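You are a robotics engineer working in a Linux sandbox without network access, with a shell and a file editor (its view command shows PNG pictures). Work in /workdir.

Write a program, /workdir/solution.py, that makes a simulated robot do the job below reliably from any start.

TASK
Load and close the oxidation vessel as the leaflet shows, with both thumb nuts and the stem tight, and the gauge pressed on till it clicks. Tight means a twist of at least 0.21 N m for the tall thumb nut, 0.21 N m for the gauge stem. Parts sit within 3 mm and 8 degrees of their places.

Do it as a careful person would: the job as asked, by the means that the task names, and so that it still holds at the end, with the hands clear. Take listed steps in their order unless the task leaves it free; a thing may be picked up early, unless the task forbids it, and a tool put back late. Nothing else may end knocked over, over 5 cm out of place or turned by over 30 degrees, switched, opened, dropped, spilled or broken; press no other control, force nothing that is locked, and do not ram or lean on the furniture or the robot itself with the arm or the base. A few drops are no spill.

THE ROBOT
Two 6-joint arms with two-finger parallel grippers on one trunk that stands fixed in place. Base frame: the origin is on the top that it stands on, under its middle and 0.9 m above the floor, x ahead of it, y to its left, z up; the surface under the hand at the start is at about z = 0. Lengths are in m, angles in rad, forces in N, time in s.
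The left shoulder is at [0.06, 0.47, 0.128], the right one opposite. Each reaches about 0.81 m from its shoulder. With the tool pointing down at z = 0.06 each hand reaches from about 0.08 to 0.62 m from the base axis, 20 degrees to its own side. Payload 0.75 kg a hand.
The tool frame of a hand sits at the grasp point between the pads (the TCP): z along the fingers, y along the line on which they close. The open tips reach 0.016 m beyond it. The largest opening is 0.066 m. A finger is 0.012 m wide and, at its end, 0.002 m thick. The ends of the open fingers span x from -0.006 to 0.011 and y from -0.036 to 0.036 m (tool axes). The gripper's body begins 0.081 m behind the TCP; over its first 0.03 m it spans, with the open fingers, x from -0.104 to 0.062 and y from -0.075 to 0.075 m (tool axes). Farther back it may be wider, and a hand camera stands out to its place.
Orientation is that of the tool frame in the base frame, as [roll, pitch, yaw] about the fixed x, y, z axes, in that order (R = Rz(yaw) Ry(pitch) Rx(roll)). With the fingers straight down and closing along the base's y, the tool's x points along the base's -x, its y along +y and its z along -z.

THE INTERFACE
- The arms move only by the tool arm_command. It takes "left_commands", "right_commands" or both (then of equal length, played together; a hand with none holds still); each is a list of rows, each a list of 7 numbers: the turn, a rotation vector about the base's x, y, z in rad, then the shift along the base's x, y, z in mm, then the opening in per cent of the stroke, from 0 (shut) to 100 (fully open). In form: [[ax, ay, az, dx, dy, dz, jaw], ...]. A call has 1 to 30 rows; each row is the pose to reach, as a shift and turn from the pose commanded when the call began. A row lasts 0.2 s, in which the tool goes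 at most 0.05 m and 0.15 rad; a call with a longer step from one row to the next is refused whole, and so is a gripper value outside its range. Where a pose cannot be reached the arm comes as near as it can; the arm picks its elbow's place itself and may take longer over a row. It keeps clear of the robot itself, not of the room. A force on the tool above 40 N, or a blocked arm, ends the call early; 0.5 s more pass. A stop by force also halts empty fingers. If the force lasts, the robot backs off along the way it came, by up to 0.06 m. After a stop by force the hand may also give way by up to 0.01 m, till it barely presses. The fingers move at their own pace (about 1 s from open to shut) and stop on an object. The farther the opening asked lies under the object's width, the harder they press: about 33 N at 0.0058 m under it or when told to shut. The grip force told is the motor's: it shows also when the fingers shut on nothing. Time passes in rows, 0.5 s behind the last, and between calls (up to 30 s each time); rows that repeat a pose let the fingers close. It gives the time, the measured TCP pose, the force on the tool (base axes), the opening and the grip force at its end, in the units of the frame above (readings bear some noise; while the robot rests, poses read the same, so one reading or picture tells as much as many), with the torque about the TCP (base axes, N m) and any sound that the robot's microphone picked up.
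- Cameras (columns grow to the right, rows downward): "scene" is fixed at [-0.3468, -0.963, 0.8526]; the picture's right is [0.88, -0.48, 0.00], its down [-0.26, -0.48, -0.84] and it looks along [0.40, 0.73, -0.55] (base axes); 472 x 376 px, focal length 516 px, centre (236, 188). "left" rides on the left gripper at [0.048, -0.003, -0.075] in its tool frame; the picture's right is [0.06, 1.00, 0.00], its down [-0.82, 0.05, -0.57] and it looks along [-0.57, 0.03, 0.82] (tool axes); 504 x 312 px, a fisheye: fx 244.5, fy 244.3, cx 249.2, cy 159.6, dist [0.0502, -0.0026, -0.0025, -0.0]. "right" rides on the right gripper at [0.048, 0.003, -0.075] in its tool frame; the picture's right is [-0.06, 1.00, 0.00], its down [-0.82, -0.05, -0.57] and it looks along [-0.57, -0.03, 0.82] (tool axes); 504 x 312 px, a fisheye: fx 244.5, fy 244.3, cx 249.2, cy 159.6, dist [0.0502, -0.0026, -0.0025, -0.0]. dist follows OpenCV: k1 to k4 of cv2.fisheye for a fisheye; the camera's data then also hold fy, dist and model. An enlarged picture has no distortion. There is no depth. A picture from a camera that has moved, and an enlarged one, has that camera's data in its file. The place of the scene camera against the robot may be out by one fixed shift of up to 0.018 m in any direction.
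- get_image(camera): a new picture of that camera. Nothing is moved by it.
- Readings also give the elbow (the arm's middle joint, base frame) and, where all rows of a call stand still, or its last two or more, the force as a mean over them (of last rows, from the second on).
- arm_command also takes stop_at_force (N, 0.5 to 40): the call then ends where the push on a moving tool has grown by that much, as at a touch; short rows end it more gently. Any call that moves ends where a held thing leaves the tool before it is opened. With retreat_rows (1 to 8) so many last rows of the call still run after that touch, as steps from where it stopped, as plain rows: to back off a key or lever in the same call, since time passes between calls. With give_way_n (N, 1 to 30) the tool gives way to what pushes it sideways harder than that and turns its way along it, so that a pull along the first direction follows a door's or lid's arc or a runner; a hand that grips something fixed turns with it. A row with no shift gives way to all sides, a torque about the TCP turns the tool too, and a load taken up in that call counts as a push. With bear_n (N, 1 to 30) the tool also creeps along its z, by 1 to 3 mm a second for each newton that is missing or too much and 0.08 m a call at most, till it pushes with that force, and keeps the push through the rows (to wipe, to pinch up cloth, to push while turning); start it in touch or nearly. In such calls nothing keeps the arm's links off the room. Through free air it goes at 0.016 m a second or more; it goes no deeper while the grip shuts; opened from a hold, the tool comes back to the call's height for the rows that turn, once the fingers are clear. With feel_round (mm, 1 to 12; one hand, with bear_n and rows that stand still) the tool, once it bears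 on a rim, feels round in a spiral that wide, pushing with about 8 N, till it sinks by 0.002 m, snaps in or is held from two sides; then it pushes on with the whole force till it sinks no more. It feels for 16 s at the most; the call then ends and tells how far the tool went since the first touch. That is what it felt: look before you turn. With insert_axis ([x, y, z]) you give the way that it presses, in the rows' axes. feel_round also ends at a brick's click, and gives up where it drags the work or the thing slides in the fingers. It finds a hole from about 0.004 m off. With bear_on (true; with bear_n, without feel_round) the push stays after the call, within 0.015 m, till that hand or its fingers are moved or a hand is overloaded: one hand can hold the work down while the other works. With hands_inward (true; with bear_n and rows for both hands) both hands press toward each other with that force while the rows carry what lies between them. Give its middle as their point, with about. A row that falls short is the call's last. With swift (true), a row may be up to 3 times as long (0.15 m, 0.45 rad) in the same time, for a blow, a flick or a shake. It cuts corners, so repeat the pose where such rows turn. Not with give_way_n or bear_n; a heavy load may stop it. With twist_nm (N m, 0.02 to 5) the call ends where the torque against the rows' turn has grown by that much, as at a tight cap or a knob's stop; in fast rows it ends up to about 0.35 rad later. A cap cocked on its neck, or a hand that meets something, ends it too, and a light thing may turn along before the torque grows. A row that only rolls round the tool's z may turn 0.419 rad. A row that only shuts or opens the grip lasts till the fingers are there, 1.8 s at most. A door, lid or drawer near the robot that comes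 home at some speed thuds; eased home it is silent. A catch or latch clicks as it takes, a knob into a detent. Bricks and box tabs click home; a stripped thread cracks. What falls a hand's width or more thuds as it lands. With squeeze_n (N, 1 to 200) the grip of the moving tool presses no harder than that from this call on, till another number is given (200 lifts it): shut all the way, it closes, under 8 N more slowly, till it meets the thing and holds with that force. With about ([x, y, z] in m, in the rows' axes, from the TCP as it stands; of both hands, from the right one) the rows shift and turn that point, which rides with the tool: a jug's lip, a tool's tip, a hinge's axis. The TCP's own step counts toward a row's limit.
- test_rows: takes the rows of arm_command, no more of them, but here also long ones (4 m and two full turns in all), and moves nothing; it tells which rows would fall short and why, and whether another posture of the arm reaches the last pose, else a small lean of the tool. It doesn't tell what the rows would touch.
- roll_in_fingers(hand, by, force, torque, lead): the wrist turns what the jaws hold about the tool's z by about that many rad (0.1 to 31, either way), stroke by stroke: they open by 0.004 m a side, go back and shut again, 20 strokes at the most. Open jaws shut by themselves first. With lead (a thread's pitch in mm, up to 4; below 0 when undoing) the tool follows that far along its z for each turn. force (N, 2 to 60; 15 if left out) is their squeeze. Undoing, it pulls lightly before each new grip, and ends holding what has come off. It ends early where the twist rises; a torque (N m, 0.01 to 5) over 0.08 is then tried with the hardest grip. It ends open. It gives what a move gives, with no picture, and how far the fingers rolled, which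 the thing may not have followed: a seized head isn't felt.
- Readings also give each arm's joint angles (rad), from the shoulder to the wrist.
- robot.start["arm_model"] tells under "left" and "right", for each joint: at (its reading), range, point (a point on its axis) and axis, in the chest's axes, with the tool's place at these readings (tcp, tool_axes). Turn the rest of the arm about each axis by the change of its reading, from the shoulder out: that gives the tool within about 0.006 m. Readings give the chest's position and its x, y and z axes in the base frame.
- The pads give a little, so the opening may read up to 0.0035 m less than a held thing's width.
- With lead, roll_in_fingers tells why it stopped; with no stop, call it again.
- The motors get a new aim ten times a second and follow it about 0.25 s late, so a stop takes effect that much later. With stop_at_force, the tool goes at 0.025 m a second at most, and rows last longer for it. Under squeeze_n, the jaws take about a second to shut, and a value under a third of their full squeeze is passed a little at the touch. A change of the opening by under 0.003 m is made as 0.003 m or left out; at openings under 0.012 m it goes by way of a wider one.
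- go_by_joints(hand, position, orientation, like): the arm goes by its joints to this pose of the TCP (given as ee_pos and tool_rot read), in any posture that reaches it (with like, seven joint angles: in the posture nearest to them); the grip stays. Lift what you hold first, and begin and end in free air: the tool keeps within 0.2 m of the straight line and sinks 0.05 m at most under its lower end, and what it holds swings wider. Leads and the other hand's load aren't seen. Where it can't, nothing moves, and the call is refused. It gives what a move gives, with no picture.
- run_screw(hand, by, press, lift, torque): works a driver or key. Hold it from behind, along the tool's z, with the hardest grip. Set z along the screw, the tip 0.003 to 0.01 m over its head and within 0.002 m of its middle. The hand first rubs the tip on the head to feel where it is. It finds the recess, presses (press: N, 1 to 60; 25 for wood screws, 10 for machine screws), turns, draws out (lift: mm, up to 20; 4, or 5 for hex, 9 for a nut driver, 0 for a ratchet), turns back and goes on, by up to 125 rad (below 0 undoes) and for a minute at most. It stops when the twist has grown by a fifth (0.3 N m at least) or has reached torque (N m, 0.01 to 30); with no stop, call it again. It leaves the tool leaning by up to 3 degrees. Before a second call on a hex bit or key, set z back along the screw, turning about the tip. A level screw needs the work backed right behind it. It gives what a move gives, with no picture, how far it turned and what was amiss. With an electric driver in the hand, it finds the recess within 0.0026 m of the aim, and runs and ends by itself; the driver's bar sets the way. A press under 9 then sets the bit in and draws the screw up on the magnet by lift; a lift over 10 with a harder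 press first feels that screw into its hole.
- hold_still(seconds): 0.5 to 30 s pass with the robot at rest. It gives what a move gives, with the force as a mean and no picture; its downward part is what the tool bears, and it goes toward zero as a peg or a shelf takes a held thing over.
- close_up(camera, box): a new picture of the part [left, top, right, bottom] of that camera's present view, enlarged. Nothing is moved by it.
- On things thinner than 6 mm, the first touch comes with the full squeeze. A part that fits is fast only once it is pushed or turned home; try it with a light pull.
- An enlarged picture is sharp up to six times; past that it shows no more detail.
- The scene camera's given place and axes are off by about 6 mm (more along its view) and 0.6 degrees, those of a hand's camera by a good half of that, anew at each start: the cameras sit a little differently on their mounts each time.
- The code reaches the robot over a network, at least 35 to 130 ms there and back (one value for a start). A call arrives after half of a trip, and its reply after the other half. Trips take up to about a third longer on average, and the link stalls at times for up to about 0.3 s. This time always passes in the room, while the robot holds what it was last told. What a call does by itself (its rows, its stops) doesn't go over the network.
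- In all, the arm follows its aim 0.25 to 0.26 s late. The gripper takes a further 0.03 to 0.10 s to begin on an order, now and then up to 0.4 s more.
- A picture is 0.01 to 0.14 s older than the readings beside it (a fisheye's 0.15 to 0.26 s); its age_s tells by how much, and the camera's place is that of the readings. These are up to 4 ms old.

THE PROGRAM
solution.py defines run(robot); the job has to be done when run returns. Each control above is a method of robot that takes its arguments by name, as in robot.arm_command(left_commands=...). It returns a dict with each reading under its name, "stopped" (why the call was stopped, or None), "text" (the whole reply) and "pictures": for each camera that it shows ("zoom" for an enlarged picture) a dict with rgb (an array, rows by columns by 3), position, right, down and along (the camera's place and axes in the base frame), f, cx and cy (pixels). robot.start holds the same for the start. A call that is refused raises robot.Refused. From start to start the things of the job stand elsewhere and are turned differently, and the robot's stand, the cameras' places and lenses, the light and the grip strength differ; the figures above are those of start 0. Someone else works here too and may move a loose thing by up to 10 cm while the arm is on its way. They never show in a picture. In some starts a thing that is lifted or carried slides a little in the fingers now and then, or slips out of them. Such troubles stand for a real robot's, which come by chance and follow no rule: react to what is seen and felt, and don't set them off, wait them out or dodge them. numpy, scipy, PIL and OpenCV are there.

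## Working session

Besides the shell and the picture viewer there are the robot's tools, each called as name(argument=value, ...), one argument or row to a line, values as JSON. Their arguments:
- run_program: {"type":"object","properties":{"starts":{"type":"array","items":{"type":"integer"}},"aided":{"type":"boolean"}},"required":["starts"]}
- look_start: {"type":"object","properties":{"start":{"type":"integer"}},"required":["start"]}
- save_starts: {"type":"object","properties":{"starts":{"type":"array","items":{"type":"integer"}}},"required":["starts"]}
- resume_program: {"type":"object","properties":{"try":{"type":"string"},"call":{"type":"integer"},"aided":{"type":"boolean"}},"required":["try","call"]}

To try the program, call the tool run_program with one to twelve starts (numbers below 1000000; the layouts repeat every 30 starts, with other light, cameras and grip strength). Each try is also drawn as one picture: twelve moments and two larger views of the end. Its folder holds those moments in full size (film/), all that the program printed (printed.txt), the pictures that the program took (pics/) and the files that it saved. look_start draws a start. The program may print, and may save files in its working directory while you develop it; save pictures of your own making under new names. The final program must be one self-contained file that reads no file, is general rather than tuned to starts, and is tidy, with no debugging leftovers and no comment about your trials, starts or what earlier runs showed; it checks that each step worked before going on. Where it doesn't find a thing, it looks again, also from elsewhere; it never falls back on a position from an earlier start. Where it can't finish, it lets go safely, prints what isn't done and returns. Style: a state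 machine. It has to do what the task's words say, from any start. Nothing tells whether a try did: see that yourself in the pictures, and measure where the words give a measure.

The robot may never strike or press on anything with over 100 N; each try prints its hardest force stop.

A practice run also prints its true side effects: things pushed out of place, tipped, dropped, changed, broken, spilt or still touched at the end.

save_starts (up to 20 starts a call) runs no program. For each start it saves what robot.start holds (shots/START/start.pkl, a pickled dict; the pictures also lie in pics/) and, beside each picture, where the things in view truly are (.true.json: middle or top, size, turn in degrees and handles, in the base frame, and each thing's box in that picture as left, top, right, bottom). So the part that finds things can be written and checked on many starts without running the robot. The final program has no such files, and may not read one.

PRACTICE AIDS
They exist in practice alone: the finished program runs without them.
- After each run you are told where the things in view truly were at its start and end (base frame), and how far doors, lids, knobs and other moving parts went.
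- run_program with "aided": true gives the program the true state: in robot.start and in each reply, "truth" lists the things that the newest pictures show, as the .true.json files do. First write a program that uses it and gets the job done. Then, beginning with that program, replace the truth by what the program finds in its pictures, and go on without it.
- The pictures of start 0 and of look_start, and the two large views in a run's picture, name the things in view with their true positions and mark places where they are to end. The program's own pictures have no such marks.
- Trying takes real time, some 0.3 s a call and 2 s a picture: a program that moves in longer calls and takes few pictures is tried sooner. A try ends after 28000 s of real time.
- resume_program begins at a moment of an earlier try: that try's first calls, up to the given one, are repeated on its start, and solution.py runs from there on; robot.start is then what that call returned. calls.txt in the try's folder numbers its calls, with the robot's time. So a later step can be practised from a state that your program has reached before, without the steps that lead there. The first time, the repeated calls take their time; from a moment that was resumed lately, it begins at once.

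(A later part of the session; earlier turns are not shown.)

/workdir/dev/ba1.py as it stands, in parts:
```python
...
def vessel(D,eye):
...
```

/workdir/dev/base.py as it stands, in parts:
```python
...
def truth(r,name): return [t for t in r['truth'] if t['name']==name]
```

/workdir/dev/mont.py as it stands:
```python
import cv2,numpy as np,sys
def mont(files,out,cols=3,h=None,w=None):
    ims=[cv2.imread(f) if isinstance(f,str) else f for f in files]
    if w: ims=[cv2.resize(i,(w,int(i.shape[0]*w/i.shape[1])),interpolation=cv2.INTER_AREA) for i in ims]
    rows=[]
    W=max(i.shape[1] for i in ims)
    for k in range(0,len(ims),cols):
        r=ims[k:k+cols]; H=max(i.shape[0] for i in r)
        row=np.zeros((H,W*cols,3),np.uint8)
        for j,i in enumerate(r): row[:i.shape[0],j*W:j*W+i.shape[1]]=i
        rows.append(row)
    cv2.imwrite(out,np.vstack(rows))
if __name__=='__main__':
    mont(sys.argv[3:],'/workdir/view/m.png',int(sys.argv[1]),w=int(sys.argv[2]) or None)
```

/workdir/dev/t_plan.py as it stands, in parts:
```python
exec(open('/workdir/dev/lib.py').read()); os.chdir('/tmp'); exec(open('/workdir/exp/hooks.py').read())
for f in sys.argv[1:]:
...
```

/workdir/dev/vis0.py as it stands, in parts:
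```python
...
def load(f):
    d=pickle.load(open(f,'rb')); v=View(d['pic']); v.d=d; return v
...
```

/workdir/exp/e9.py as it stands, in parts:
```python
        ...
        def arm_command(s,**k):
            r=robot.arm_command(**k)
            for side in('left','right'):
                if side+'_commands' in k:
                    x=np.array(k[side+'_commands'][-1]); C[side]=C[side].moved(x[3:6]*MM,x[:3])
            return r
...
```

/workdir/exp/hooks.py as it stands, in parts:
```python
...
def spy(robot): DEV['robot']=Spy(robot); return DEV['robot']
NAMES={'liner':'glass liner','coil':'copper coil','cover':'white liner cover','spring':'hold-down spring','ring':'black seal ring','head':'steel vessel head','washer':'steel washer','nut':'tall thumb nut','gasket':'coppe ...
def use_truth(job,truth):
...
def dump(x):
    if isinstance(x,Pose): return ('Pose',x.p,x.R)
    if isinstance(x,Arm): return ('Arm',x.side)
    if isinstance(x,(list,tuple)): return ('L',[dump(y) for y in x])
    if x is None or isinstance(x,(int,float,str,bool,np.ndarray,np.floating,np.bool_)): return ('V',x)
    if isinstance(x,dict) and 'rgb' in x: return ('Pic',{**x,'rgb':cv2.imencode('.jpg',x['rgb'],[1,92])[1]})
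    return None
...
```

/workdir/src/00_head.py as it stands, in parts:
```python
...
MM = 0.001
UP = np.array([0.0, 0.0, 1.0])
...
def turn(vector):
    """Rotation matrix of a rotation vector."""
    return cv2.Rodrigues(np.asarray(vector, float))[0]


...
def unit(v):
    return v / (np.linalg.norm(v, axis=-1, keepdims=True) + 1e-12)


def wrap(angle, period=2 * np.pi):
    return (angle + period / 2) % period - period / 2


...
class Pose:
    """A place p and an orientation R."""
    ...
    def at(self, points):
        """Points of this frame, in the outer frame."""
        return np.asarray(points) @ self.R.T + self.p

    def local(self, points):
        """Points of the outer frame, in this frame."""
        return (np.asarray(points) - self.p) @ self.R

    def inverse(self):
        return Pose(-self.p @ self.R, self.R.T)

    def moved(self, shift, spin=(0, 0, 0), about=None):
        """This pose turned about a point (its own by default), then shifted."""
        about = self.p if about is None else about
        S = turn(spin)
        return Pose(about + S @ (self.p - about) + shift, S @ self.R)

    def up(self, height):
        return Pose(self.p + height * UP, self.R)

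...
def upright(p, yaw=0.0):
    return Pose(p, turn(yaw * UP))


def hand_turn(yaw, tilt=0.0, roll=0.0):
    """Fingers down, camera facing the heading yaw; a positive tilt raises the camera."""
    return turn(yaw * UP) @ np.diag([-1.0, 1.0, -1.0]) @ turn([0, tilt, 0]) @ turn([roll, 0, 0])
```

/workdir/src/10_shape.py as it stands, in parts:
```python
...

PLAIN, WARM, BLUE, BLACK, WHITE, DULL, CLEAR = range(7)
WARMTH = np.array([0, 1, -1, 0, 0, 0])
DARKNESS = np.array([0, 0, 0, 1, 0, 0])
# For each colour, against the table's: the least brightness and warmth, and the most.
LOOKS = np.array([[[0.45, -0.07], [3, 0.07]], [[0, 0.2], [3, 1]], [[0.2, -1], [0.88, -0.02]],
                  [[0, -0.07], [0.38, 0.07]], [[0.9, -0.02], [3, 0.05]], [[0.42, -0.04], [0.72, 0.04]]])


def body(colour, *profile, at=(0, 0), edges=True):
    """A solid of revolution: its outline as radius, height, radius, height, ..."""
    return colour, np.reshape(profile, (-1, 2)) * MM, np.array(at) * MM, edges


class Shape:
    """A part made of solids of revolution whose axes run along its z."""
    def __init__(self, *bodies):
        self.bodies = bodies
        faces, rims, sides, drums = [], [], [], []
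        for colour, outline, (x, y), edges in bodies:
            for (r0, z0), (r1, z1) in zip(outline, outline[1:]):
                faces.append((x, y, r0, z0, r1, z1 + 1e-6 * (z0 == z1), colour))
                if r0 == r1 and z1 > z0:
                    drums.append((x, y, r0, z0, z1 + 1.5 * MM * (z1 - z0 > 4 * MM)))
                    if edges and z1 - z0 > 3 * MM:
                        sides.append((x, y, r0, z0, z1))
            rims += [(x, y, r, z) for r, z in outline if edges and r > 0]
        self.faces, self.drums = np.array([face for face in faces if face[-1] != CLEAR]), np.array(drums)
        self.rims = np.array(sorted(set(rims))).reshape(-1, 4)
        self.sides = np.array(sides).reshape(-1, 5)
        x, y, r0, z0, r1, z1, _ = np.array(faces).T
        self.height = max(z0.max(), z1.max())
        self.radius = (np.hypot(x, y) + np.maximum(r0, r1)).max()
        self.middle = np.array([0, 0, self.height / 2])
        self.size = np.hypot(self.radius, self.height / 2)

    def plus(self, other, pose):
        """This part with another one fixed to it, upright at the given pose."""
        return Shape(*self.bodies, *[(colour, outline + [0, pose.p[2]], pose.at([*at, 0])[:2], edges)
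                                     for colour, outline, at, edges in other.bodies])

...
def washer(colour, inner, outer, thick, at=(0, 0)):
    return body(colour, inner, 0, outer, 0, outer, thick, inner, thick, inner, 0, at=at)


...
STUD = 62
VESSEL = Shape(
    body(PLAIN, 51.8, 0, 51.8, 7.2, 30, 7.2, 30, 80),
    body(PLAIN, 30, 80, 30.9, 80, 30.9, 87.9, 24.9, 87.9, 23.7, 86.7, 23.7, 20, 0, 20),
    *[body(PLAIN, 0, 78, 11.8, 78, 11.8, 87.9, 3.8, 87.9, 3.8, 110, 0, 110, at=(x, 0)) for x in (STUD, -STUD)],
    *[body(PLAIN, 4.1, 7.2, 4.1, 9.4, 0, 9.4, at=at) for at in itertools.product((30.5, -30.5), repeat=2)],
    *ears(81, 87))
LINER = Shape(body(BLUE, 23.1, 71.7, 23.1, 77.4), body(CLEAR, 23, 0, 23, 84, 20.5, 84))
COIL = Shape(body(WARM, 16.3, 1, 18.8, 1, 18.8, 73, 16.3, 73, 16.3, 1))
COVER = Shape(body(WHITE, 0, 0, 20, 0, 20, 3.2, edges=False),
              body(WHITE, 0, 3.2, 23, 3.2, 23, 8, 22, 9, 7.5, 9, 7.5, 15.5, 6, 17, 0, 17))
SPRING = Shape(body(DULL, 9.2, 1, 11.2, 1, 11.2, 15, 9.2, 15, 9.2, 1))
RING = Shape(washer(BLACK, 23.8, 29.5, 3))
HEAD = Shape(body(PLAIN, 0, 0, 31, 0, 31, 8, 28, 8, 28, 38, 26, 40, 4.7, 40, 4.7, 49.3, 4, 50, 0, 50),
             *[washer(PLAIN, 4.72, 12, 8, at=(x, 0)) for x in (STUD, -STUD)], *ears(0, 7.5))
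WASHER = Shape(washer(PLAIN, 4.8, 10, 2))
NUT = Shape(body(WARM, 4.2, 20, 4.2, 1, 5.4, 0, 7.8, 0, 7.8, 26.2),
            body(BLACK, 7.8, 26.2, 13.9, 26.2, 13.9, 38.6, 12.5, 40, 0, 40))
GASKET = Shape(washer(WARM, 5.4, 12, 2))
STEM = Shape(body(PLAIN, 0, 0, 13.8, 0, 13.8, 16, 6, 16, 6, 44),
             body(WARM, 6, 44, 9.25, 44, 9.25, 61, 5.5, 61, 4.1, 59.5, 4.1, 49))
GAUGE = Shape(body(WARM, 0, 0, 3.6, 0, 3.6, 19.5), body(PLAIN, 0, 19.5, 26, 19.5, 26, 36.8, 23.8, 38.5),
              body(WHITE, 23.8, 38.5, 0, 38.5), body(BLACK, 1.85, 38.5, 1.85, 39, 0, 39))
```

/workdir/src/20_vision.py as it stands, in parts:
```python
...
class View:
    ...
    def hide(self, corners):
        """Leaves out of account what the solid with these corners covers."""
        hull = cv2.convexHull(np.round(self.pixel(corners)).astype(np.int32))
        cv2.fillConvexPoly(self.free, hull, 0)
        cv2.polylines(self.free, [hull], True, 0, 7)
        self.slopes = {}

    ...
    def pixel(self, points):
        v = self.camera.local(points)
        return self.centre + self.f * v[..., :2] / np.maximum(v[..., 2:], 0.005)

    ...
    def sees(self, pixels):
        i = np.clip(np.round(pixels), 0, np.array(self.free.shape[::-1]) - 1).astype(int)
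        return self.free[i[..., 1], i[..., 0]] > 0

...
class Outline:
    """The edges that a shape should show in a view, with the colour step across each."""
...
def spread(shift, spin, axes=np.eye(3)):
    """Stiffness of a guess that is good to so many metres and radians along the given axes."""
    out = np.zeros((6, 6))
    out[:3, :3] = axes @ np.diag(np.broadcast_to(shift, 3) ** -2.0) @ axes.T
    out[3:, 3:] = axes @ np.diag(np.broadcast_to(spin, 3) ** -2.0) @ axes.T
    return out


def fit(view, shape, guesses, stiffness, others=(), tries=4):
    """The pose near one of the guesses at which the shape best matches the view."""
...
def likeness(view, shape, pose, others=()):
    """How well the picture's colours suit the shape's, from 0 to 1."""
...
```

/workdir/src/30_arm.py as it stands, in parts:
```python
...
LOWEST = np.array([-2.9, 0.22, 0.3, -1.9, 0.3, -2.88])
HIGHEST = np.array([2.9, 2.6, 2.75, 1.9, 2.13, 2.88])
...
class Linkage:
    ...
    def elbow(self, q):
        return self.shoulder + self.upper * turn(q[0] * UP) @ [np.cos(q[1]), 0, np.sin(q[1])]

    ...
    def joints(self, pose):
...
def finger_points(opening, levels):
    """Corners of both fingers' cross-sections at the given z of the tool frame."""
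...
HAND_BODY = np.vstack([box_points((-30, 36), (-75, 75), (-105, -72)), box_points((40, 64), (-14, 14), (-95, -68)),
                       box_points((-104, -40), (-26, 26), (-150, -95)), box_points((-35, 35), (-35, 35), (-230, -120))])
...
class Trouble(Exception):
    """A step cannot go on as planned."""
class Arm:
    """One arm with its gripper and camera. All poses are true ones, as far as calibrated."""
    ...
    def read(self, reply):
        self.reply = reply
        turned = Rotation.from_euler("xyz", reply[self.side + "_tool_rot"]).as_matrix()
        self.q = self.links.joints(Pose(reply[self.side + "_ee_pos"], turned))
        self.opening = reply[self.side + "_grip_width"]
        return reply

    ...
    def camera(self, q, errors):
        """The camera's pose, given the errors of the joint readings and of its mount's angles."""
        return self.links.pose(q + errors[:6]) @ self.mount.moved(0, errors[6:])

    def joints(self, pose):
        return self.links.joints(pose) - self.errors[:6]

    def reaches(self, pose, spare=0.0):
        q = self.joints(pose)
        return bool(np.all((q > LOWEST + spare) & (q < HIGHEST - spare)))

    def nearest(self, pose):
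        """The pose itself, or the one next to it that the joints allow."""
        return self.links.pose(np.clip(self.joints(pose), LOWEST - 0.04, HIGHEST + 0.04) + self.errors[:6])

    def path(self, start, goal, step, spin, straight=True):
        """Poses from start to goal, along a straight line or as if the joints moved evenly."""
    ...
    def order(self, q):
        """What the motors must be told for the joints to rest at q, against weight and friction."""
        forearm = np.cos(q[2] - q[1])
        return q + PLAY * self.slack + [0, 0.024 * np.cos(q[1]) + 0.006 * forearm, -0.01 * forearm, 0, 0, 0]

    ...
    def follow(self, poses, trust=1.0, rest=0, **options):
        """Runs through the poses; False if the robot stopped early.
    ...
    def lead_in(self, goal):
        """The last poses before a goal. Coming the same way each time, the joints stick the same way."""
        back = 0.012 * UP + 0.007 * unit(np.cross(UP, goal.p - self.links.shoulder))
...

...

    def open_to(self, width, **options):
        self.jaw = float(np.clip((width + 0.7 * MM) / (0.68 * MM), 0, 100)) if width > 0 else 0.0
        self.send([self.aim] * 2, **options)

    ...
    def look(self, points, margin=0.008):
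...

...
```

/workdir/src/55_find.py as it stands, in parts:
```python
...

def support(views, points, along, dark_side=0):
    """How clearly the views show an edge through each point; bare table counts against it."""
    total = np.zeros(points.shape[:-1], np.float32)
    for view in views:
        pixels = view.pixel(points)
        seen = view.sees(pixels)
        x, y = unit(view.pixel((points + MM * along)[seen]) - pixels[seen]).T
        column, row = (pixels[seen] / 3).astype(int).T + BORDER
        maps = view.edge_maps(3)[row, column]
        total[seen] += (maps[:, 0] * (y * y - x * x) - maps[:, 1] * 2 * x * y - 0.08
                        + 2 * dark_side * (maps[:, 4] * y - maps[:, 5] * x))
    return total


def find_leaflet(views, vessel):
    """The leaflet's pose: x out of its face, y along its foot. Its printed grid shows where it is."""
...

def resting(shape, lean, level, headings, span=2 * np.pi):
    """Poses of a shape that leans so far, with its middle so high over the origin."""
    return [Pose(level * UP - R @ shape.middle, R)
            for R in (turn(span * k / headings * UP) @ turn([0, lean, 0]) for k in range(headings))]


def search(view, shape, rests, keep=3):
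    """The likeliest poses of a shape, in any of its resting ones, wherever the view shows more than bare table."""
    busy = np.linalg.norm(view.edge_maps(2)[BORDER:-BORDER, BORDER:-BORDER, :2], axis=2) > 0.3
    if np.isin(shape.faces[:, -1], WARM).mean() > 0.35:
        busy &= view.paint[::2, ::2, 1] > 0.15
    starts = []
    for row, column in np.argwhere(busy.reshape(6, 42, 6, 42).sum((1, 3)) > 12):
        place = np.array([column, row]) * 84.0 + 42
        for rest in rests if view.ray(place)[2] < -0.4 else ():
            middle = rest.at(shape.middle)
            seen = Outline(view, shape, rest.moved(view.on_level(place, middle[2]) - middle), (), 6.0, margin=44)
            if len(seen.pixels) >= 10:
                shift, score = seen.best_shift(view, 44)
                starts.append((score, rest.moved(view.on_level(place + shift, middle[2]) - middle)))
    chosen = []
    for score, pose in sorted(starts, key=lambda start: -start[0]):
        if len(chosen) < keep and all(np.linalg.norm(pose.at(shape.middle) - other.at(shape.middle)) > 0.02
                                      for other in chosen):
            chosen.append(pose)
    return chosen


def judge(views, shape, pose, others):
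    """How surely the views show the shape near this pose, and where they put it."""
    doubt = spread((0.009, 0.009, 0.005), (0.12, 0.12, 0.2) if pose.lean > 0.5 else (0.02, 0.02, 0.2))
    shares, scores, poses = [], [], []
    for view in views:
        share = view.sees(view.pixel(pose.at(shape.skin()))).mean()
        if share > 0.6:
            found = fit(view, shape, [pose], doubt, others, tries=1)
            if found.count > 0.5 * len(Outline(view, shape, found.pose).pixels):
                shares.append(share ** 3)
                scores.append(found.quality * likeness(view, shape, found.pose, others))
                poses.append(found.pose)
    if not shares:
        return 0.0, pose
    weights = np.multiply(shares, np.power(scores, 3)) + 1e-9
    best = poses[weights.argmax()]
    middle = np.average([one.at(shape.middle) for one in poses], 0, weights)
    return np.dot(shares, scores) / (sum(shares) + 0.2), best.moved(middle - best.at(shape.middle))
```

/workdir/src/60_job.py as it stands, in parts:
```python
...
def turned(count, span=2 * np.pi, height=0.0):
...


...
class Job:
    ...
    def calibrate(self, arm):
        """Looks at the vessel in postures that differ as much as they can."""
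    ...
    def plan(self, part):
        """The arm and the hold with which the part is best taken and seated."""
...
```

View /workdir/view/m.png

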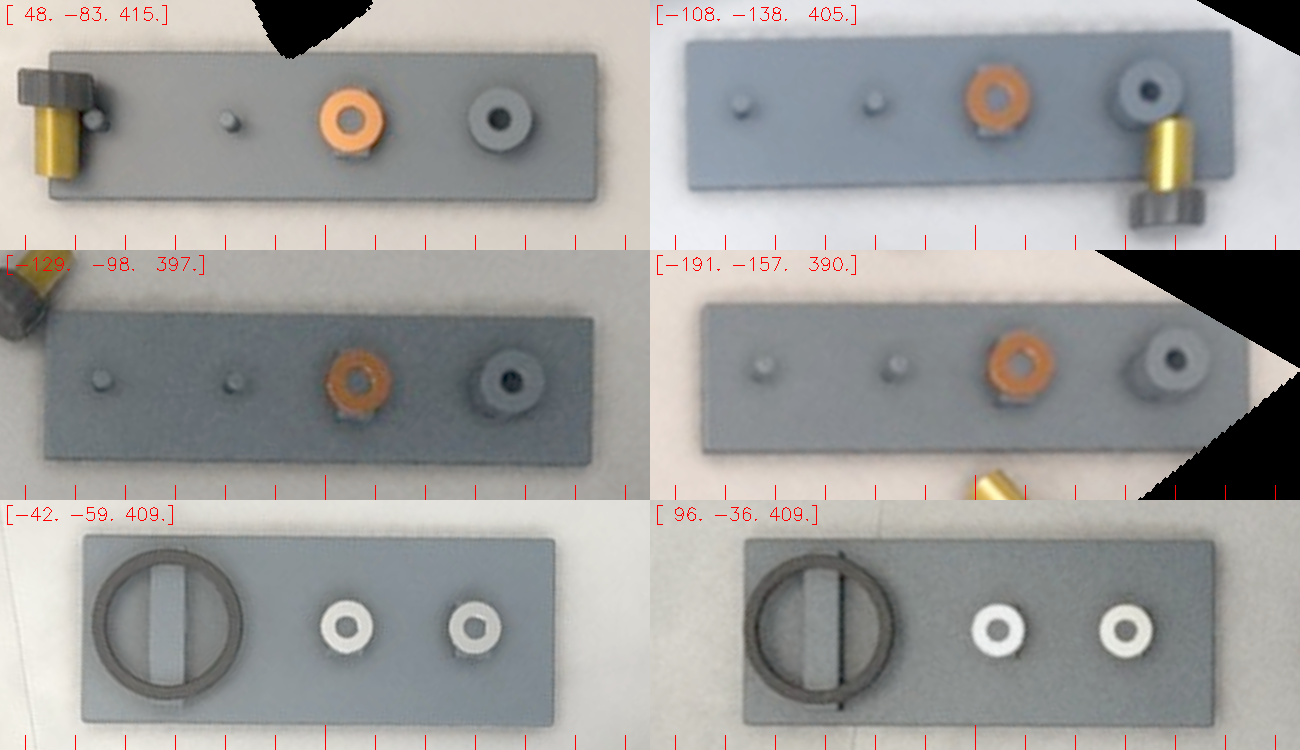

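```bash
cd /workdir && cp -r src /workdir/notes/src_v1 && python - <<'EOF'
s=open('src/10_shape.py').read()
s=s.replace('''PLAIN, WARM, BLUE, BLACK, WHITE, DULL, CLEAR = range(7)
WARMTH = np.array([0, 1, -1, 0, 0, 0])
DARKNESS = np.array([0, 0, 0, 1, 0, 0])
# For each colour, against the table's: the least brightness and warmth, and the most.
LOOKS = np.array([[[0.45, -0.07], [3, 0.07]], [[0, 0.2], [3, 1]], [[0.2, -1], [0.88, -0.02]],
                  [[0, -0.07], [0.38, 0.07]], [[0.9, -0.02], [3, 0.05]], [[0.42, -0.04], [0.72, 0.04]]])
''','''PLAIN, WARM, BLUE, BLACK, WHITE, DULL, SHINY, CLEAR = range(8)
WARMTH = np.array([0, 1, -1, 0, 0, 0, 0])
DARKNESS = np.array([0, 0, 0, 1, 0, 0, 0])
# For each colour, against the table's: the least brightness and warmth, and the most.
LOOKS = np.array([[[0.45, -0.07], [3, 0.07]], [[0, 0.15], [3, 1]], [[0.2, -1], [0.88, -0.02]],
                  [[0, -0.07], [0.38, 0.07]], [[0.9, -0.02], [3, 0.05]], [[0.42, -0.04], [0.74, 0.04]],
                  [[0.72, -0.07], [3, 0.05]]])
''')
s=s.replace("WASHER = Shape(washer(PLAIN,","WASHER = Shape(washer(SHINY,").replace("STEM = Shape(body(PLAIN,","STEM = Shape(body(DULL,")
open('src/10_shape.py','w').write(s)

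s=open('src/30_arm.py').read()
s=s.replace('''    def open_to(self, width, **options):''','''    def spin(self, angle, pace, **options):
        """Rolls the wrist, by pace in each row; gives how far it has turned."""
        start, axis = self.q[5], self.links.pose(self.order(self.aim)).axis
        rows = [[*(axis * part).tolist(), 0, 0, 0, self.jaw] for part in np.linspace(0, angle, 2 + int(abs(angle) / pace))[1:]]
        self.read(self.robot.arm_command(**{self.side + "_commands": rows}, **options))
        self.aim = np.r_[self.aim[:5], self.q[5]]
        self.slack[5] = np.sign(angle)
        return self.q[5] - start

    def open_to(self, width, **options):''')
open('src/30_arm.py','w').write(s)

s=open('src/55_find.py').read()
s=s.replace("+ 2 * dark_side * (maps[:, 4] * y - maps[:, 5] * x))","+ 2 * dark_left * (maps[:, 5] * x - maps[:, 4] * y))").replace("dark_side=0","dark_left=0")
a=s.index("def resting("); b=s.index("def search(")
s=s[:a]+'''def find_board(views, board, part):
    """The pose of the dark board on one of whose ribs the part lies, or None."""
    corners = board.half * [[1, 1, 0], [-1, 1, 0], [-1, -1, 0], [1, -1, 0], [1, 1, 0]]
    sides = [(a + (b - a) * t, unit(b - a)) for a, b in zip(corners, corners[1:])
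             for t in np.arange(0.005, np.linalg.norm(b - a), 0.01) / np.linalg.norm(b - a)]
    points, along = np.array(sides).transpose(1, 0, 2)
    poses = [upright([*part.middle[:2], 0], yaw) @ Pose([-rib, 0, 0])
             for rib in part.kind.ribs for yaw in np.arange(0, 2 * np.pi, 0.04)]
    shifts = np.array(list(itertools.product((-0.005, 0, 0.005), (-0.005, 0, 0.005), [BOARD_TOP])))[:, None, None]
    points, along = np.array([pose.at(points) for pose in poses]), np.array([along @ pose.R.T for pose in poses])
    scores = sum(support([view], points + shifts, along, 1).sum(2).max(0) for view in views
                 if view.sees(view.pixel(part.middle + 0.03 * np.vstack([np.eye(3), -np.eye(3)]))).any())
    log("board", board.name, np.max(scores))
    return poses[np.argmax(scores)] if np.max(scores) > 15 else None


'''+s[b:]
a=s.index("def judge(")
s=s[:a]+'''def judge(views, shape, pose, others):
    """How surely the views show the shape near this pose, where they put it, and where each one does."""
    doubt = spread((0.009, 0.009, 0.005), (0.12, 0.12, 0.3) if pose.lean > 0.3 else (0.02, 0.02, 0.2))
    shares, scores, poses = [], [], {}
    for view in views:
        share = view.sees(view.pixel(pose.at(shape.skin()))).mean()
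        if share > 0.6:
            found = fit(view, shape, [pose], doubt, others, tries=1)
            if found.count > 0.5 * len(Outline(view, shape, found.pose).pixels):
                shares.append(share ** 3)
                scores.append(found.quality * likeness(view, shape, found.pose, others))
                poses[view] = found.pose
    if not shares:
        return 0.0, pose, poses
    weights = np.multiply(shares, np.power(scores, 3)) + 1e-9
    best = list(poses.values())[weights.argmax()]
    middle = np.average([one.at(shape.middle) for one in poses.values()], 0, weights)
    return np.dot(shares, scores) / (sum(shares) + 0.2), best.moved(middle - best.at(shape.middle)), poses
'''
open('src/55_find.py','w').write(s)
EOF
cat > src/40_room.py <<'EOF'
# -------------------------------------------------------------------- room

TRUNK = Shape(body(PLAIN, 0, 0, 55, 0, 55, 100, 0, 100),
              *[body(PLAIN, 0, z, 32, z, 32, z + 60, 0, z + 60, at=(30 - 0.3 * z, 0)) for z in range(100, 600, 60)])
ARM_BASE = Shape(body(PLAIN, 0, 0, 102, 0, 102, 10, 72, 10, 72, 80, 55, 80, 55, 165, 0, 165))
BOARD_TOP = 0.008
TALLEST_PART = 0.084
TALLEST = 0.275
SIGHT = 0.36


class Thing:
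    """A shape and where it is believed to be."""

    def __init__(self, name, shape, pose=None):
        self.name, self.shape, self.pose = name, shape, pose

    @property
    def middle(self):
        return self.pose.at(self.shape.middle)

    @property
    def skin(self):
        return self.pose.at(self.shape.skin())


class Board(Thing):
    """A flat board. Its shape is what stands on it: posts given as place, radius and height."""

    def __init__(self, name, length, width, *posts):
        super().__init__(name, Shape(*[body(CLEAR, 0, 0, r, 0, r, z, 0, z, at=(x, 0)) for x, r, z in posts]))
        self.half = np.array([length, width, 0]) * MM / 2

    def outside(self, points):
        return (abs(self.pose.local(points)) - self.half)[:, :2].max(1)


class Room:
    """What the arms must keep clear of, and the search for poses and ways that do."""

    def __init__(self, arms):
        self.boards = [Board("rib board", 190, 76, (-60, 7, 14), (10, 7, 14), (60, 7, 14)),
                       Board("peg board", 220, 60, (-90, 3.5, 21), (-38, 3.5, 21), (12, 7, 14), (72, 12.5, 21))]
        self.things = [Thing("trunk", TRUNK, Pose()), *self.boards]
        self.things += [Thing("arm base", ARM_BASE, Pose(arm.links.shoulder * [1, 1, 0])) for arm in arms]
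        self.leaflet = None

    def beside_boards(self, points):
        return np.min([np.ones(len(points))] + [board.outside(points) for board in self.boards if board.pose], 0)

    def floor(self, points):
        """The height of the table or the board under each point."""
        return BOARD_TOP * (self.beside_boards(points) < 0.002)

    def distance(self, points, ignore=()):
        """How far each point is from all that stands on the table."""
        if self.leaflet is None:
            return points[:, 2] - TALLEST
        ahead, aside, _ = self.leaflet.local(points).T
        gap = np.max([ahead - 0.008, abs(aside) - 0.225, points[:, 2] - TALLEST], 0)
        for thing in self.things:
            if thing.pose and thing not in ignore:
                near = np.linalg.norm(points - thing.middle, axis=1) < thing.shape.size + 0.08
                if near.any():
                    gap[near] = np.minimum(gap[near], thing.shape.distance(thing.pose.local(points[near])))
        return gap

    def clearance(self, arm, pose, opening, load=None, ignore=(), floor=None):
        """The narrowest gap round the arm. Its larger parts are given more room, its fingers may go low."""
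        forearm = np.linspace(arm.links.elbow(arm.links.joints(pose)), pose.p - arm.links.hand * pose.axis, 8)
        fine = np.vstack(finger_points(opening, (15.5, 9, 2, -6, -16, -28, -42, -58)) + ([] if load is None else [load]))
        spare = np.r_[np.zeros(len(fine)), np.full(len(HAND_BODY), 0.006), np.full(len(forearm), 0.05)]
        points = np.vstack([pose.at(np.vstack([fine, HAND_BODY])), forearm])
        height = points[:, 2] - (self.floor(points) if floor is None else floor)
        height[:len(fine)] = 3 * height[:len(fine)] + 0.006
        return (np.minimum(self.distance(points, ignore), height) - spare).min()

    def way(self, arm, start, goal, load=None, ignore=(), margin=0.015):
        """The legs of a clear way from start to goal. Away from both it leads over any part, wherever that may be."""
        ends = [(end.p, self.clearance(arm, end, arm.opening, load, ignore) - 0.002) for end in (start, goal)]

        def clear(pose):
            away = min(np.linalg.norm((pose.p - end)[:2]) for end, _ in ends) > 0.05
            return (self.clearance(arm, pose, arm.opening, load, ignore, TALLEST_PART if away else None)
                    > min(margin, *[gap + 0.15 * np.linalg.norm(pose.p - end) for end, gap in ends]))

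        ways = [[(start, goal, straight)] for straight in (True, False)]
        for height, pull in itertools.product(np.arange(0.08, 0.44, 0.035), (0, 0.04, 0.1)):
            a, b = (arm.nearest(end.moved(max(height - end.p[2], 0) * UP
                                          + pull * unit((arm.links.shoulder - end.p) * [1, 1, 0])))
                    for end in (start, goal))
            ways.append([(start, a, True), (a, b, False), (b, goal, True)])
        for legs in ways:
            poses = [pose for a, b, straight in legs for pose in arm.path(a, b, 0.02, 0.25, straight)]
            if all(arm.reaches(pose, -0.07) for pose in poses) and all(map(clear, poses)):
                return [(a, b, straight) for a, b, straight in legs
                        if len(legs) == 1 or not straight or np.linalg.norm(b.p - a.p) > 1e-4]
        raise Trouble("there is no clear way for the %s arm" % arm.side)

    def go(self, arm, goal, load=None, ignore=(), speed=0.2, exact=False):
        last = arm.lead_in(goal) if exact else [goal]
        poses = [pose for a, b, straight in self.way(arm, arm.aimed, last[0], load, ignore)
                 for pose in arm.path(a, b, 0.2 * speed, 0.13, straight)]
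        if not arm.follow(poses + last[1:], rest=1):
            raise Trouble("the %s arm was stopped: %s" % (arm.side, arm.reply["stopped"]))

    def outlooks(self, arm, point, distance):
        """Free poses from which the camera sees the point, each with the slant of that view."""
        sight = np.array([-np.sin(SIGHT), 0, np.cos(SIGHT)])
        for yaw, tilt, roll in itertools.product(np.arange(12) * np.pi / 6, (-0.6, -0.3, 0, 0.2, 0.4, 0.6, 0.85),
                                                 (0, -0.35, 0.35)):
            R = hand_turn(yaw, tilt, roll)
            pose = Pose(point - R @ (arm.mount.p + distance * sight), R)
            if arm.reaches(pose, 0.08) and self.clearance(arm, pose, 0.066, floor=TALLEST_PART) > 0.02:
                yield pose, np.arccos(-(R @ sight)[2])

    def look_down(self, arm, point, distances):
        """Takes the camera to where it sees the point from above."""
        choices = [(slant + 0.1 * abs(arm.joints(pose) - arm.q).max() + 0.2 * k, pose)
                   for k, distance in enumerate(distances) for pose, slant in self.outlooks(arm, point, distance)]
        if not choices:
            raise Trouble("the %s camera cannot get over [%.2f, %.2f]" % (arm.side, *point[:2]))
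        self.go(arm, min(choices, key=lambda choice: choice[0])[1])

    def park(self, arm):
        self.go(arm, Pose(arm.links.shoulder * [1, 1, 0] + [0.24, 0, 0.33], hand_turn(0, -0.2)))
EOF
cat > src/45_parts.py <<'EOF'
# ------------------------------------------------------------------- parts

PITCH = 1.25 * MM


def resting(shape, lean, level, headings, span=2 * np.pi):
    """Poses of a shape that leans so far, with its middle so many millimetres over the origin."""
    return [Pose(level * MM * UP - R @ shape.middle, R)
            for R in (turn(span * k / headings * UP) @ turn([0, lean, 0]) for k in range(headings))]


class Kind:
    """A kind of part, and how it is found, held and seated. Lengths are given in millimetres.

    sure: the least score at which a survey counts it as found.
    width, level: the grip spans so much, so high above the part's bottom.
    deep: how far behind the finger tips that lies. squeeze: in newtons. room: how much wider the fingers open.
    wall: a ring is held by its wall, so far from its middle.
    seat: the height of its bottom on its base. entry: the height at which it first meets it.
    drop: it is let go so far above its seat. thread: it is screwed down by so much.
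    ribs: the places along its board where it may lie.
    lying: its lean and the height of its middle when it lies on its side.
    """

    def __init__(self, shape, sure, width, level, deep, squeeze, seat, entry,
                 room=16, wall=0, drop=0, thread=0, ribs=(), lying=None):
        self.shape, self.sure, self.squeeze, self.ribs = shape, sure, squeeze, np.array(ribs) * MM
        self.width, self.level, self.deep, self.seat, self.entry, self.room, self.wall, self.drop, self.thread = (
            np.array([width, level, deep, seat, entry, room, wall, drop, thread]) * MM)
        self.standing = resting(shape, 0, shape.middle[2] / MM + 16 * bool(ribs), 8 if shape is HEAD else 1, np.pi)
        self.lying = resting(shape, *lying, 14) if lying else []

    def hold(self, yaw, tilt=0.0):
        """The tool's pose in the part's frame. What is to be screwed is held on the wrist's axis."""
        R = hand_turn(yaw, tilt)
        pad = 0.5 * MM if self.thread and not tilt else 3.5 * MM
        return Pose(self.level * UP - R @ [pad, self.wall, 15.5 * MM - self.deep], R)


# The most distinct come first: what has been found is left out of the search for the rest.
KINDS = {
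    "coil": Kind(COIL, 0.42, 37.6, 71, 4, 6, seat=3, entry=84, drop=15, lying=(np.pi / 2, 19)),
    "ring": Kind(RING, 0.42, 5.7, 2, 1.5, 12, seat=-13, entry=9, room=12, wall=26.6, drop=22, ribs=[-60]),
    "cover": Kind(COVER, 0.42, 15, 14, 3, 12, seat=80.8, entry=84),
    "gauge": Kind(GAUGE, 0.38, 52, 29, 6, 200, seat=50, entry=61, lying=(0.72, 15)),
    "head": Kind(HEAD, 0.3, 56, 26, 10, 200, seat=92, entry=110),
    "nut": Kind(NUT, 0.3, 27.8, 34, 4, 200, seat=102, entry=110, thread=7, lying=(1.47, 14)),
    "stem": Kind(STEM, 0.3, 18.5, 54, 4, 200, seat=42, entry=50, thread=6, lying=(1.66, 12)),
    "washer": Kind(WASHER, 0.45, 20, 1, 3.5, 8, seat=100, entry=110, drop=3.5, ribs=[10, 60]),
    "gasket": Kind(GASKET, 0.27, 24, 1, 3.5, 8, seat=40, entry=50, drop=3.5, ribs=[12]),
    "spring": Kind(SPRING, 0.3, 22.4, 8, 4, 6, seat=9, entry=17, lying=(np.pi / 2, 11)),
    "liner": Kind(LINER, 0.22, 46, 78, 6, 12, seat=20, entry=88, lying=(np.pi / 2, 23)),
}


class Part(Thing):
    """A loose part. It goes on its base, so many millimetres along the line of the studs."""

    def __init__(self, name, base, aside=0):
        super().__init__(name, KINDS[name].shape)
        self.kind, self.base, self.aside = KINDS[name], base, aside * MM
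        self.last_seen = None
        self.rib_heading = None
        self.in_hand = None
        self.seated = False
        self.tight = not self.kind.thread
        self.failures = 0

    @property
    def lying(self):
        return self.pose.lean > 0.5

    def seat(self, base=None, height=0.0):
        """Its place on its base, which may be given another pose than the believed one."""
        return (base or self.base.pose) @ Pose([self.aside, 0, self.kind.seat + height])
EOF
rm src/60_job.py
cat > src/60_scene.py <<'EOF'
# ------------------------------------------------------------------- scene

ROUND = np.vstack([np.eye(3), -np.eye(3)])


class Scene(Room):
    """The room with the vessel and its parts, and the looks that keep track of them."""

    def __init__(self, arms):
        super().__init__(arms)
        self.arms = arms
        self.vessel = Thing("vessel", VESSEL)
        self.sightings = []
        self.seen = None
        liner, head = Part("liner", self.vessel), Part("head", self.vessel)
        cover, stem = Part("cover", liner), Part("stem", head)
        self.parts = [liner, Part("coil", liner), cover, Part("spring", cover), Part("ring", cover), head,
                      *[Part(name, self.vessel, x) for name in ("washer", "nut") for x in (STUD, -STUD)],
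                      Part("gasket", head), stem, Part("gauge", stem)]
        self.things += [self.vessel] + self.parts

    def stack(self, without=None):
        """The vessel and all that is seated on it, as one shape."""
        shape = VESSEL
        for part in self.parts:
            if part.seated and part is not without and part.name != "coil":
                shape = shape.plus(part.shape, self.vessel.pose.inverse() @ part.pose)
        return shape

    def sight_vessel(self, arm, shot, blur):
        """Adds a picture of the vessel to the calibration; False if it does not show it well."""
        view, known = arm.view(shot), sum(sighting[0] is arm for sighting in self.sightings)
        found = fit(view, VESSEL, [self.vessel.pose], spread(0.03 / (1 + known) ** 0.6, 0.06), tries=8)
        if found.quality < 0.48 or found.count < 200:
            return False
        self.sightings.append((arm, shot[1], view.camera.inverse() @ found.pose, blur))
        self.vessel.pose = calibrate(self.sightings, self.arms, self.vessel.pose)
        return True

    def find_vessel(self, shots):
        rests, fits = resting(VESSEL, 0, VESSEL.middle[2] / MM, 6, np.pi), []
        for arm, shot in shots:
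            view = arm.view(shot)
            for pose in search(view, VESSEL, rests, keep=1):
                found = fit(view, VESSEL, [pose.moved(0, yaw * UP) for yaw in (0, -0.2, 0.2)],
                            spread(0.02, (0.06, 0.06, 0.2)), tries=2)
                if np.linalg.norm(found.pose.p[:2]) > 0.12:
                    fits.append((found.quality * min(found.count, 300), found.pose, arm, shot))
        fits.sort(key=lambda entry: -entry[0])
        for _, pose, arm, shot in fits:
            if not self.sightings:
                self.vessel.pose = pose
            if np.linalg.norm(pose.p - self.vessel.pose.p) < 0.09:
                self.sight_vessel(arm, shot, 2.5)
        if not self.sightings:
            raise Trouble("the vessel is not to be seen")

    def locate(self, parts, shots, fallen=False):
        """Looks for the parts in the shots and sets the poses of those that it finds."""
        views, stack = [arm.view(shot) for arm, shot in shots], [(self.stack(), self.vessel.pose)]
        for view in views:
            view.hide(self.leaflet.at(list(itertools.product([0], (-0.215, 0.215), (0, 0.31)))))
            for part in self.parts:
                if part.pose and not part.seated:
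                    view.hide(part.skin)
        for name, kind in KINDS.items():
            wanted = [part for part in parts if part.name == name]
            rests = kind.standing + kind.lying * bool(fallen or kind.thread)
            for part, (score, pose, each) in zip(wanted, self.candidates(views, kind, rests, stack) if wanted else ()):
                part.pose = part.last_seen = pose
                log("located", name, round(score, 2), part.middle, np.degrees(pose.lean).round())
                if len(kind.ribs):
                    self.find_ribs([arm.view(shot) for arm, shot in shots], part)
                for view in views:
                    view.hide(each.get(view, pose).at(kind.shape.skin()))

    def candidates(self, views, kind, rests, others):
        """The places where the views surely show a part of this kind, the surest first."""
        shape, tried = kind.shape, []
        for view in views:
            for pose in search(view, shape, rests):
                middle = pose.at(shape.middle)
                known = any(np.linalg.norm(middle - other.at(shape.middle)) < 0.012
                            and (score > 0.5 or np.linalg.norm(other.R - pose.R) < 0.3) for score, other, _ in tried)
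                if (not known and abs(middle[1] - self.vessel.pose.p[1]) < 0.52 and likeness(view, shape, pose) > 0.1
                        and self.distance(middle[None], self.boards)[0] > 0):
                    found = judge(views, shape, pose, others)
                    tried.append(judge(views, shape, found[1], others) if found[0] > 0.6 * kind.sure else found)
        sure = []
        for found in sorted(tried, key=lambda found: -found[0]):
            if found[0] > kind.sure and all(np.linalg.norm((found[1].at(shape.middle) - other[1].at(shape.middle))[:2])
                                            > 1.9 * shape.radius for other in sure):
                sure.append(found)
        log("  candidates", [round(found[0], 2) for found in sorted(tried, key=lambda found: -found[0])[:6]])
        return sure

    def find_ribs(self, views, part):
        """Finds the board that a flat part lies on, and so the way its rib runs."""
        board = self.boards[part.name == "gasket"]
        pose = find_board(views, board, part)
        part.rib_heading = pose and pose.yaw + np.pi / 2
        board.pose = pose or board.pose

    def hiding(self, part):
        """The things near a part that may hide some of it."""
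        return [(thing.shape, thing.pose) for thing in [self.vessel] + self.parts if thing is not part and thing.pose
                and np.linalg.norm(thing.middle - part.middle) < thing.shape.size + part.shape.size + 0.03]

    def sight(self, arm, part, doubt):
        """Fits a resting part again from where the hand is."""
        view, others = arm.look(part.skin, 0.006 + 2.5 * doubt), self.hiding(part)
        lean = 0.012 if part.pose.lean < 0.1 else 0.03 + 5 * doubt
        found = fit(view, part.shape, [part.pose],
                    spread((doubt, doubt, 1.5 * MM + 0.25 * doubt), (lean, lean, 0.02 + 10 * doubt)), others)
        if found.quality < 0.24:
            part.pose = None
            raise Trouble("the %s is not where it was" % part.name)
        part.pose = part.last_seen = found.pose

    def sight_held(self, arm, part, view, doubt, others=()):
        """Fits the held part; it may have slid and swivelled between the pads."""
        tool = arm.pose
        held, grip = tool @ part.in_hand, tool.at([3.5 * MM, 0, 12 * MM])
        guesses = [held.moved(0, swivel * tool.R[:, 1], grip) for swivel in ((0, -0.2, 0.2) if doubt > 2.5 * MM else (0,))]
        found = fit(view, part.shape, guesses, spread((doubt, 0.5 * MM, doubt), (0.015, 30 * doubt, 0.03), tool.R), others)
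        if found.quality < 0.22:
            if doubt > 5 * MM:
                raise Trouble("the %s is not seen in the hand" % part.name)
            return self.sight_held(arm, part, view, 6 * MM, others)
        part.in_hand = tool.inverse() @ found.pose

    def sight_both(self, arm, part, doubt):
        """Fits the held part and the vessel in one picture; gives the pose of the part's base as seen from here."""
        held, stack = arm.pose @ part.in_hand, self.stack()
        entry = part.seat(height=part.kind.entry - part.kind.seat)
        view = arm.look(np.vstack([held.at(part.shape.skin()), entry.at(0.035 * ROUND)]))
        self.sight_held(arm, part, view, 0.6 * doubt, [(stack, self.seen)])
        found = fit(view, stack, [self.seen], spread((doubt, doubt, min(doubt, 2.5 * MM)), 0.01),
                    [(part.shape, arm.pose @ part.in_hand)])
        if found.quality < 0.22:
            raise Trouble("the vessel is not seen under the %s" % part.name)
        self.seen = found.pose
        return self.seen @ self.vessel.pose.inverse() @ part.base.pose

    def inspect(self, arm, part, height=0.0):
        """Fits a part that should be so high over its seat; its pose is given against that place."""
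        stack, place = self.stack(part), self.vessel.pose.inverse() @ part.seat(height=height)
        view = arm.look((self.seen @ place).at(np.vstack([part.shape.skin(), 0.035 * ROUND])))
        self.seen = fit(view, stack, [self.seen], spread(3 * MM, 0.01), [(part.shape, self.seen @ place)]).pose
        found = fit(view, part.shape, [self.seen @ place], spread((2 * MM, 2 * MM, 5 * MM), (0.06, 0.06, 0.03)),
                    [(stack, self.seen)], tries=6)
        found.pose = (self.seen @ place).inverse() @ found.pose
        log("inspect", part.name, found.quality, found.pose.p * 1000, np.degrees(found.pose.lean))
        return found
EOF
cat > src/70_plan.py <<'EOF'
# ---------------------------------------------------------------- planning

class Planner:
    """Chooses arms, holds and places that the joints reach and that leave the hand room."""

    def __init__(self, scene):
        self.scene = scene

    def ease(self, arm, tool, opening, ignore, back):
        """How well a pose and the way into it suit the arm; below zero they do not."""
        poses = [tool.moved(back * t) for t in (0, 0.3, 1)]
        if not all(arm.reaches(pose) for pose in poses):
            return -1.0
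        gap = min(self.scene.clearance(arm, pose, min(opening, 0.066), None, ignore) for pose in poses)
        q = arm.joints(tool)
        return min(gap / 0.012, 1.0) * (0.4 + min(np.min([q - LOWEST, HIGHEST - q]), 0.6)) if gap > 0 else gap

    def on_table(self, arm, part, tool):
        ignore = [part] + self.scene.boards * (part.rib_heading is not None)
        return self.ease(arm, tool, part.kind.width + part.kind.room, ignore, -0.06 * tool.axis)

    def grasps(self, arm, part, pose, tilt):
        """The holds by which the arm can take the part from that pose, the easiest first."""
        yaws = np.arange(24) * np.pi / 12
        if pose.lean > 0.5:
            low = pose.R.T @ -UP
            yaws = [np.arctan2(low[1], low[0]) + np.pi * (tilt > 0)]
        elif part.name == "head":
            yaws = np.array([1, 3, 0.7, 2.7, 1.3, 3.3]) * np.pi / 2
        elif part.rib_heading is not None:
            yaws = part.rib_heading - pose.yaw + np.array([0, 2, -0.15, 1.85, 0.15, 2.15]) * np.pi / 2
        holds = [part.kind.hold(yaw, tilt) for yaw in yaws]
        eases = [self.on_table(arm, part, pose @ hold) for hold in holds]
        return [(eases[k], holds[k]) for k in np.argsort(eases)[::-1] if eases[k] > 0]

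    def placing(self, arm, part, in_hand):
        """The ease and the seat, turned about its axis, of the best way to put the part in."""
        kind, best = part.kind, (0.0, None)
        ignore = [part, part.base]
        if part.name in ("liner", "coil", "cover", "spring", "ring"):
            ignore += [self.scene.vessel] + [other for other in self.scene.parts if other.seated]
        count = 2 if part.name == "head" else 24
        for k in range(count):
            seat = part.seat().moved(0, UP * 2 * np.pi * k / count)
            tool = seat @ in_hand.inverse()
            ease = self.ease(arm, tool.up(kind.drop + 0.004), kind.width + 0.01, ignore,
                             (kind.entry - kind.seat + 0.01) * UP)
            if kind.thread:
                ease *= 1 - 0.15 * (arm.joints(tool)[5] + 2.3)
            if ease > best[0]:
                best = ease, seat
        return best

    def seating(self, part, busy):
        """The arm and the hold with which an upright part is best taken and seated, or None."""
        plans = []
        for tilts in ([0], [15, -15], [30, -30], [45, -45])[:1 if part.kind.thread else None]:
            for arm, tilt in itertools.product(self.scene.arms, np.radians(tilts)):
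                for take, hold in self.grasps(arm, part, part.pose, tilt)[:2]:
                    put = self.placing(arm, part, hold.inverse())[0]
                    if put > 0:
                        plans.append((min(take, put) + 0.3 * (take + put) + 0.1 * (arm is busy) - 0.6 * abs(tilt),
                                      arm, hold))
            if plans and max(plan[0] for plan in plans) > 0.6:
                break
        return max(plans, key=lambda plan: plan[0])[1:] if plans else None

    def spots(self, part, near):
        """Free places on the table, the handiest first."""
        scene = self.scene
        grid = np.array(list(itertools.product(np.arange(0.14, 0.5, 0.025), np.arange(-0.3, 0.34, 0.025), [0])))
        grid[:, 1] += scene.vessel.pose.p[1]
        gap = np.min([scene.distance(grid + height * UP, [part]) for height in (0.005, 0.04, 0.085)]
                     + [scene.beside_boards(grid) + 0.01], 0)
        reach = np.min([np.linalg.norm(grid - arm.links.shoulder, axis=1) for arm in scene.arms], 0)
        handy = 6 * np.minimum(gap, 0.085) - 0.7 * np.linalg.norm(grid - near, axis=1) - 1.5 * abs(reach - 0.38)
        spots = []
        for k in np.argsort(-handy):
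            if gap[k] > 0.025 + part.shape.radius and all(np.linalg.norm(grid[k] - spot) > 0.04 for spot in spots):
                spots.append(grid[k])
        return spots[:14]

    def standing(self, arm, part, in_hand, spots):
        """The ease and the pose of the best way to stand the part on one of the spots."""
        best = (0.0, None)
        for rank, spot in enumerate(spots):
            for k in range(12):
                pose = upright(spot, k * np.pi / 6)
                ease = self.on_table(arm, part, pose @ in_hand.inverse()) - 0.015 * rank
                if ease > best[0]:
                    best = ease, pose
            if best[0] > 0.8 - 0.03 * rank:
                break
        return best

    def righting(self, part, busy):
        """The arm, the hold and the new pose with which a part is best stood on a free spot, or None."""
        plans, spots = [], self.spots(part, part.middle)
        for arm, side, slant in itertools.product(self.scene.arms, (1, -1), np.radians([0, 25, 35, 45, 55])):
            tilt = side * (part.pose.lean - slant)
            for take, hold in self.grasps(arm, part, part.pose, tilt)[:1]:
                put, pose = self.standing(arm, part, hold.inverse(), spots)
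                if put > 0:
                    plans.append((min(take, put) + 0.3 * (take + put) + 0.1 * (arm is busy)
                                  - 0.3 * abs(abs(tilt) - 0.5 * part.pose.lean), arm, hold, pose))
        best = max(plans, key=lambda plan: plan[0], default=[0])
        log("righting", round(best[0], 2))
        return best[1:] if best[0] > 0.5 else None

    def relaying(self, part, busy):
        """Like righting, but the part is only laid down where and how it can be stood up next."""
        plans, spots = [], self.spots(part, part.middle)[:6]
        rests = [rest.moved(spot) for spot in spots for rest in part.kind.lying]
        handy = [max([take for arm in self.scene.arms for side in (1, -1)
                      for take, _ in self.grasps(arm, part, rest, side * (rest.lean - 0.75))], default=0) for rest in rests]
        for arm, side, slant in itertools.product(self.scene.arms, (1, -1), np.radians([0, -20, 20, -40])):
            for take, hold in self.grasps(arm, part, part.pose, side * (part.pose.lean - slant))[:1]:
                low = part.pose.R.T @ -UP
                for k in np.argsort(handy)[::-1][:20]:
                    pose = rests[k] @ upright([0, 0, 0], -np.arctan2(low[1], low[0]))
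                    put = self.on_table(arm, part, pose @ hold)
                    if min(put, handy[k]) > 0:
                        plans.append((min(take, put, handy[k]) + 0.3 * (take + put + handy[k]) + 0.1 * (arm is busy)
                                      - 0.3 * abs(slant), arm, hold, pose))
        return max(plans, key=lambda plan: plan[0])[1:] if plans else None
EOF
cat > dev/sv.py <<'EOF'
# helpers: load a saved survey (runs 022-024) into the current classes
exec(open('/workdir/dev/lib.py').read()); os.chdir('/tmp')
if 'log' not in globals():
    def log(*a):
        if os.environ.get('V'): print(*a)
NAMES={'liner':'glass liner','coil':'copper coil','cover':'white liner cover','spring':'hold-down spring','ring':'black seal ring','head':'steel vessel head','washer':'steel washer','nut':'tall thumb nut','gasket':'copper gasket','stem':'gauge stem','gauge':'pressure gauge'}
def calfile(k): return sorted(glob.glob('/workdir/runs/02[234]_start%d/snaps.pkl'%k))[-1].replace('snaps','cp_cal')
def load_scene(k):
    calls,S,D,_=pickle.load(open(calfile(k),'rb'))
    class R: start=S
    arms=[Arm(R,s) for s in('left','right')]
    def un(d):
        if d[0]=='Pic': return {**d[1],'rgb':cv2.imdecode(d[1]['rgb'],1)}
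        return Pose(d[1],d[2]) if d[0]=='Pose' else arms[d[1]=='right'] if d[0]=='Arm' else [un(y) for y in d[1]] if d[0]=='L' else d[1]
    for a,d in zip(arms,D[3:5]):
        for key in('mount','errors'): setattr(a,key,un(d[key]))
    sc=Scene(arms); sc.vessel.pose=un(D[2]['pose']); sc.shots=un(D[0]['shots']); T={}
    for side,box,seen in pickle.load(open(calfile(k).replace('cp_cal','snaps'),'rb')):
        for nm,ts in seen.items():
            for t in ts:
                L=T.setdefault(nm,[])
                if not any(np.linalg.norm(np.subtract(t['centre'],u['centre']))<.01 for u in L): L.append(t)
    sc.truth=T
    return sc
EOF
cat > dev/t_find.py <<'EOF'
exec(open('/workdir/dev/sv.py').read())
for k in range(int(sys.argv[1]),30,int(sys.argv[2])):
    sc=load_scene(k); t0=time.time(); L=[]
    def log(*a): L.append(a)
    sc.leaflet,_=find_leaflet([a.view(s) for a,s in sc.shots],sc.vessel.pose); sc.locate(sc.parts,sc.shots)
    bad=[]
    for p in sc.parts:
        if p.pose is None: bad.append(p.name+' MISSING'); continue
        t=min(sc.truth[NAMES[p.name]],key=lambda t:np.linalg.norm(t['centre']-p.middle)); d=(p.middle-t['centre'])*1000
        if np.linalg.norm(d)>13 or abs(np.degrees(p.pose.lean)-t['tilt'])>14 or p.name=='head' and abs(wrap(p.pose.yaw-np.radians(t['yaw']),np.pi))>.1: bad.append('%s %s %d/%d'%(p.name,d.round(),np.degrees(p.pose.lean),t['tilt']))
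        if len(p.kind.ribs) and (p.rib_heading is None or abs(wrap(p.rib_heading-np.pi/2-np.radians(t['yaw'])))>.1): bad.append('%s rib %s'%(p.name,p.rib_heading))
    print(k,round(time.time()-t0),bad)
    pickle.dump(([(p.pose and (p.pose.p,p.pose.R),p.rib_heading) for p in sc.parts],[b.pose and (b.pose.p,b.pose.R) for b in sc.boards],(sc.leaflet.p,sc.leaflet.R),L),open('/workdir/cal/found%d.pkl'%k,'wb'))
EOF
export OMP_NUM_THREADS=1 OPENBLAS_NUM_THREADS=1; sed -i 's/self.faces, self.drums = np.array(\[face for face in faces if face\[-1\] != CLEAR\]), np.array(drums)/self.faces = np.array([face for face in faces if face[-1] != CLEAR])\n        self.drums = np.array(drums)/' src/10_shape.py; time (python dev/t_find.py 0 2 > /tmp/o0 & python dev/t_find.py 1 2 > /tmp/o1; wait); cat /tmp/o0 /tmp/o1 | sort -n | tr '\n' ';'
```

```text
0 14 [];1 14 ['head [ 1. -0. -0.] 0/0', 'nut [ 0. -1. -1.] 85/60'];2 14 ['head [-5. -2.  1.] 0/0'];3 14 [];4 16 ['head [ 0.  2. -1.] 0/0'];5 16 ['head [-0.  2. -0.] 0/0'];6 17 ['head [-0. -1.  1.] 0/0'];7 15 ['head [-1.  1.  1.] 0/0'];8 16 [];9 14 [];10 16 ['head [-3.  0.  2.] 0/0'];11 14 [];12 16 [];13 15 [];14 14 ['coil [-14.  -2.  -3.] 1/0', 'head [-6.  3.  1.] 0/0'];15 16 [];16 14 [];17 17 ['head [-2.  4.  1.] 0/0'];18 15 ['head [-0. -2. -1.] 0/0'];19 15 ['head [1. 2. 0.] 0/0'];20 14 [];21 14 [];22 15 ['head [13.  1. -1.] 0/0', 'nut [14. -2. -4.] 90/96', 'gasket [13. -1. -0.] 0/0'];23 15 [];24 15 [];25 14 ['head [ 9.  6. -1.] 0/0'];26 13 [];27 14 ['head [ 1. -5. -0.] 0/0'];28 13 ['head [-9.  0. -0.] 0/0'];29 14 ['head [ 3. -1. -0.] 0/0'];
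real	3m43.155s
user	7m16.755s
sys	0m5.473s
```

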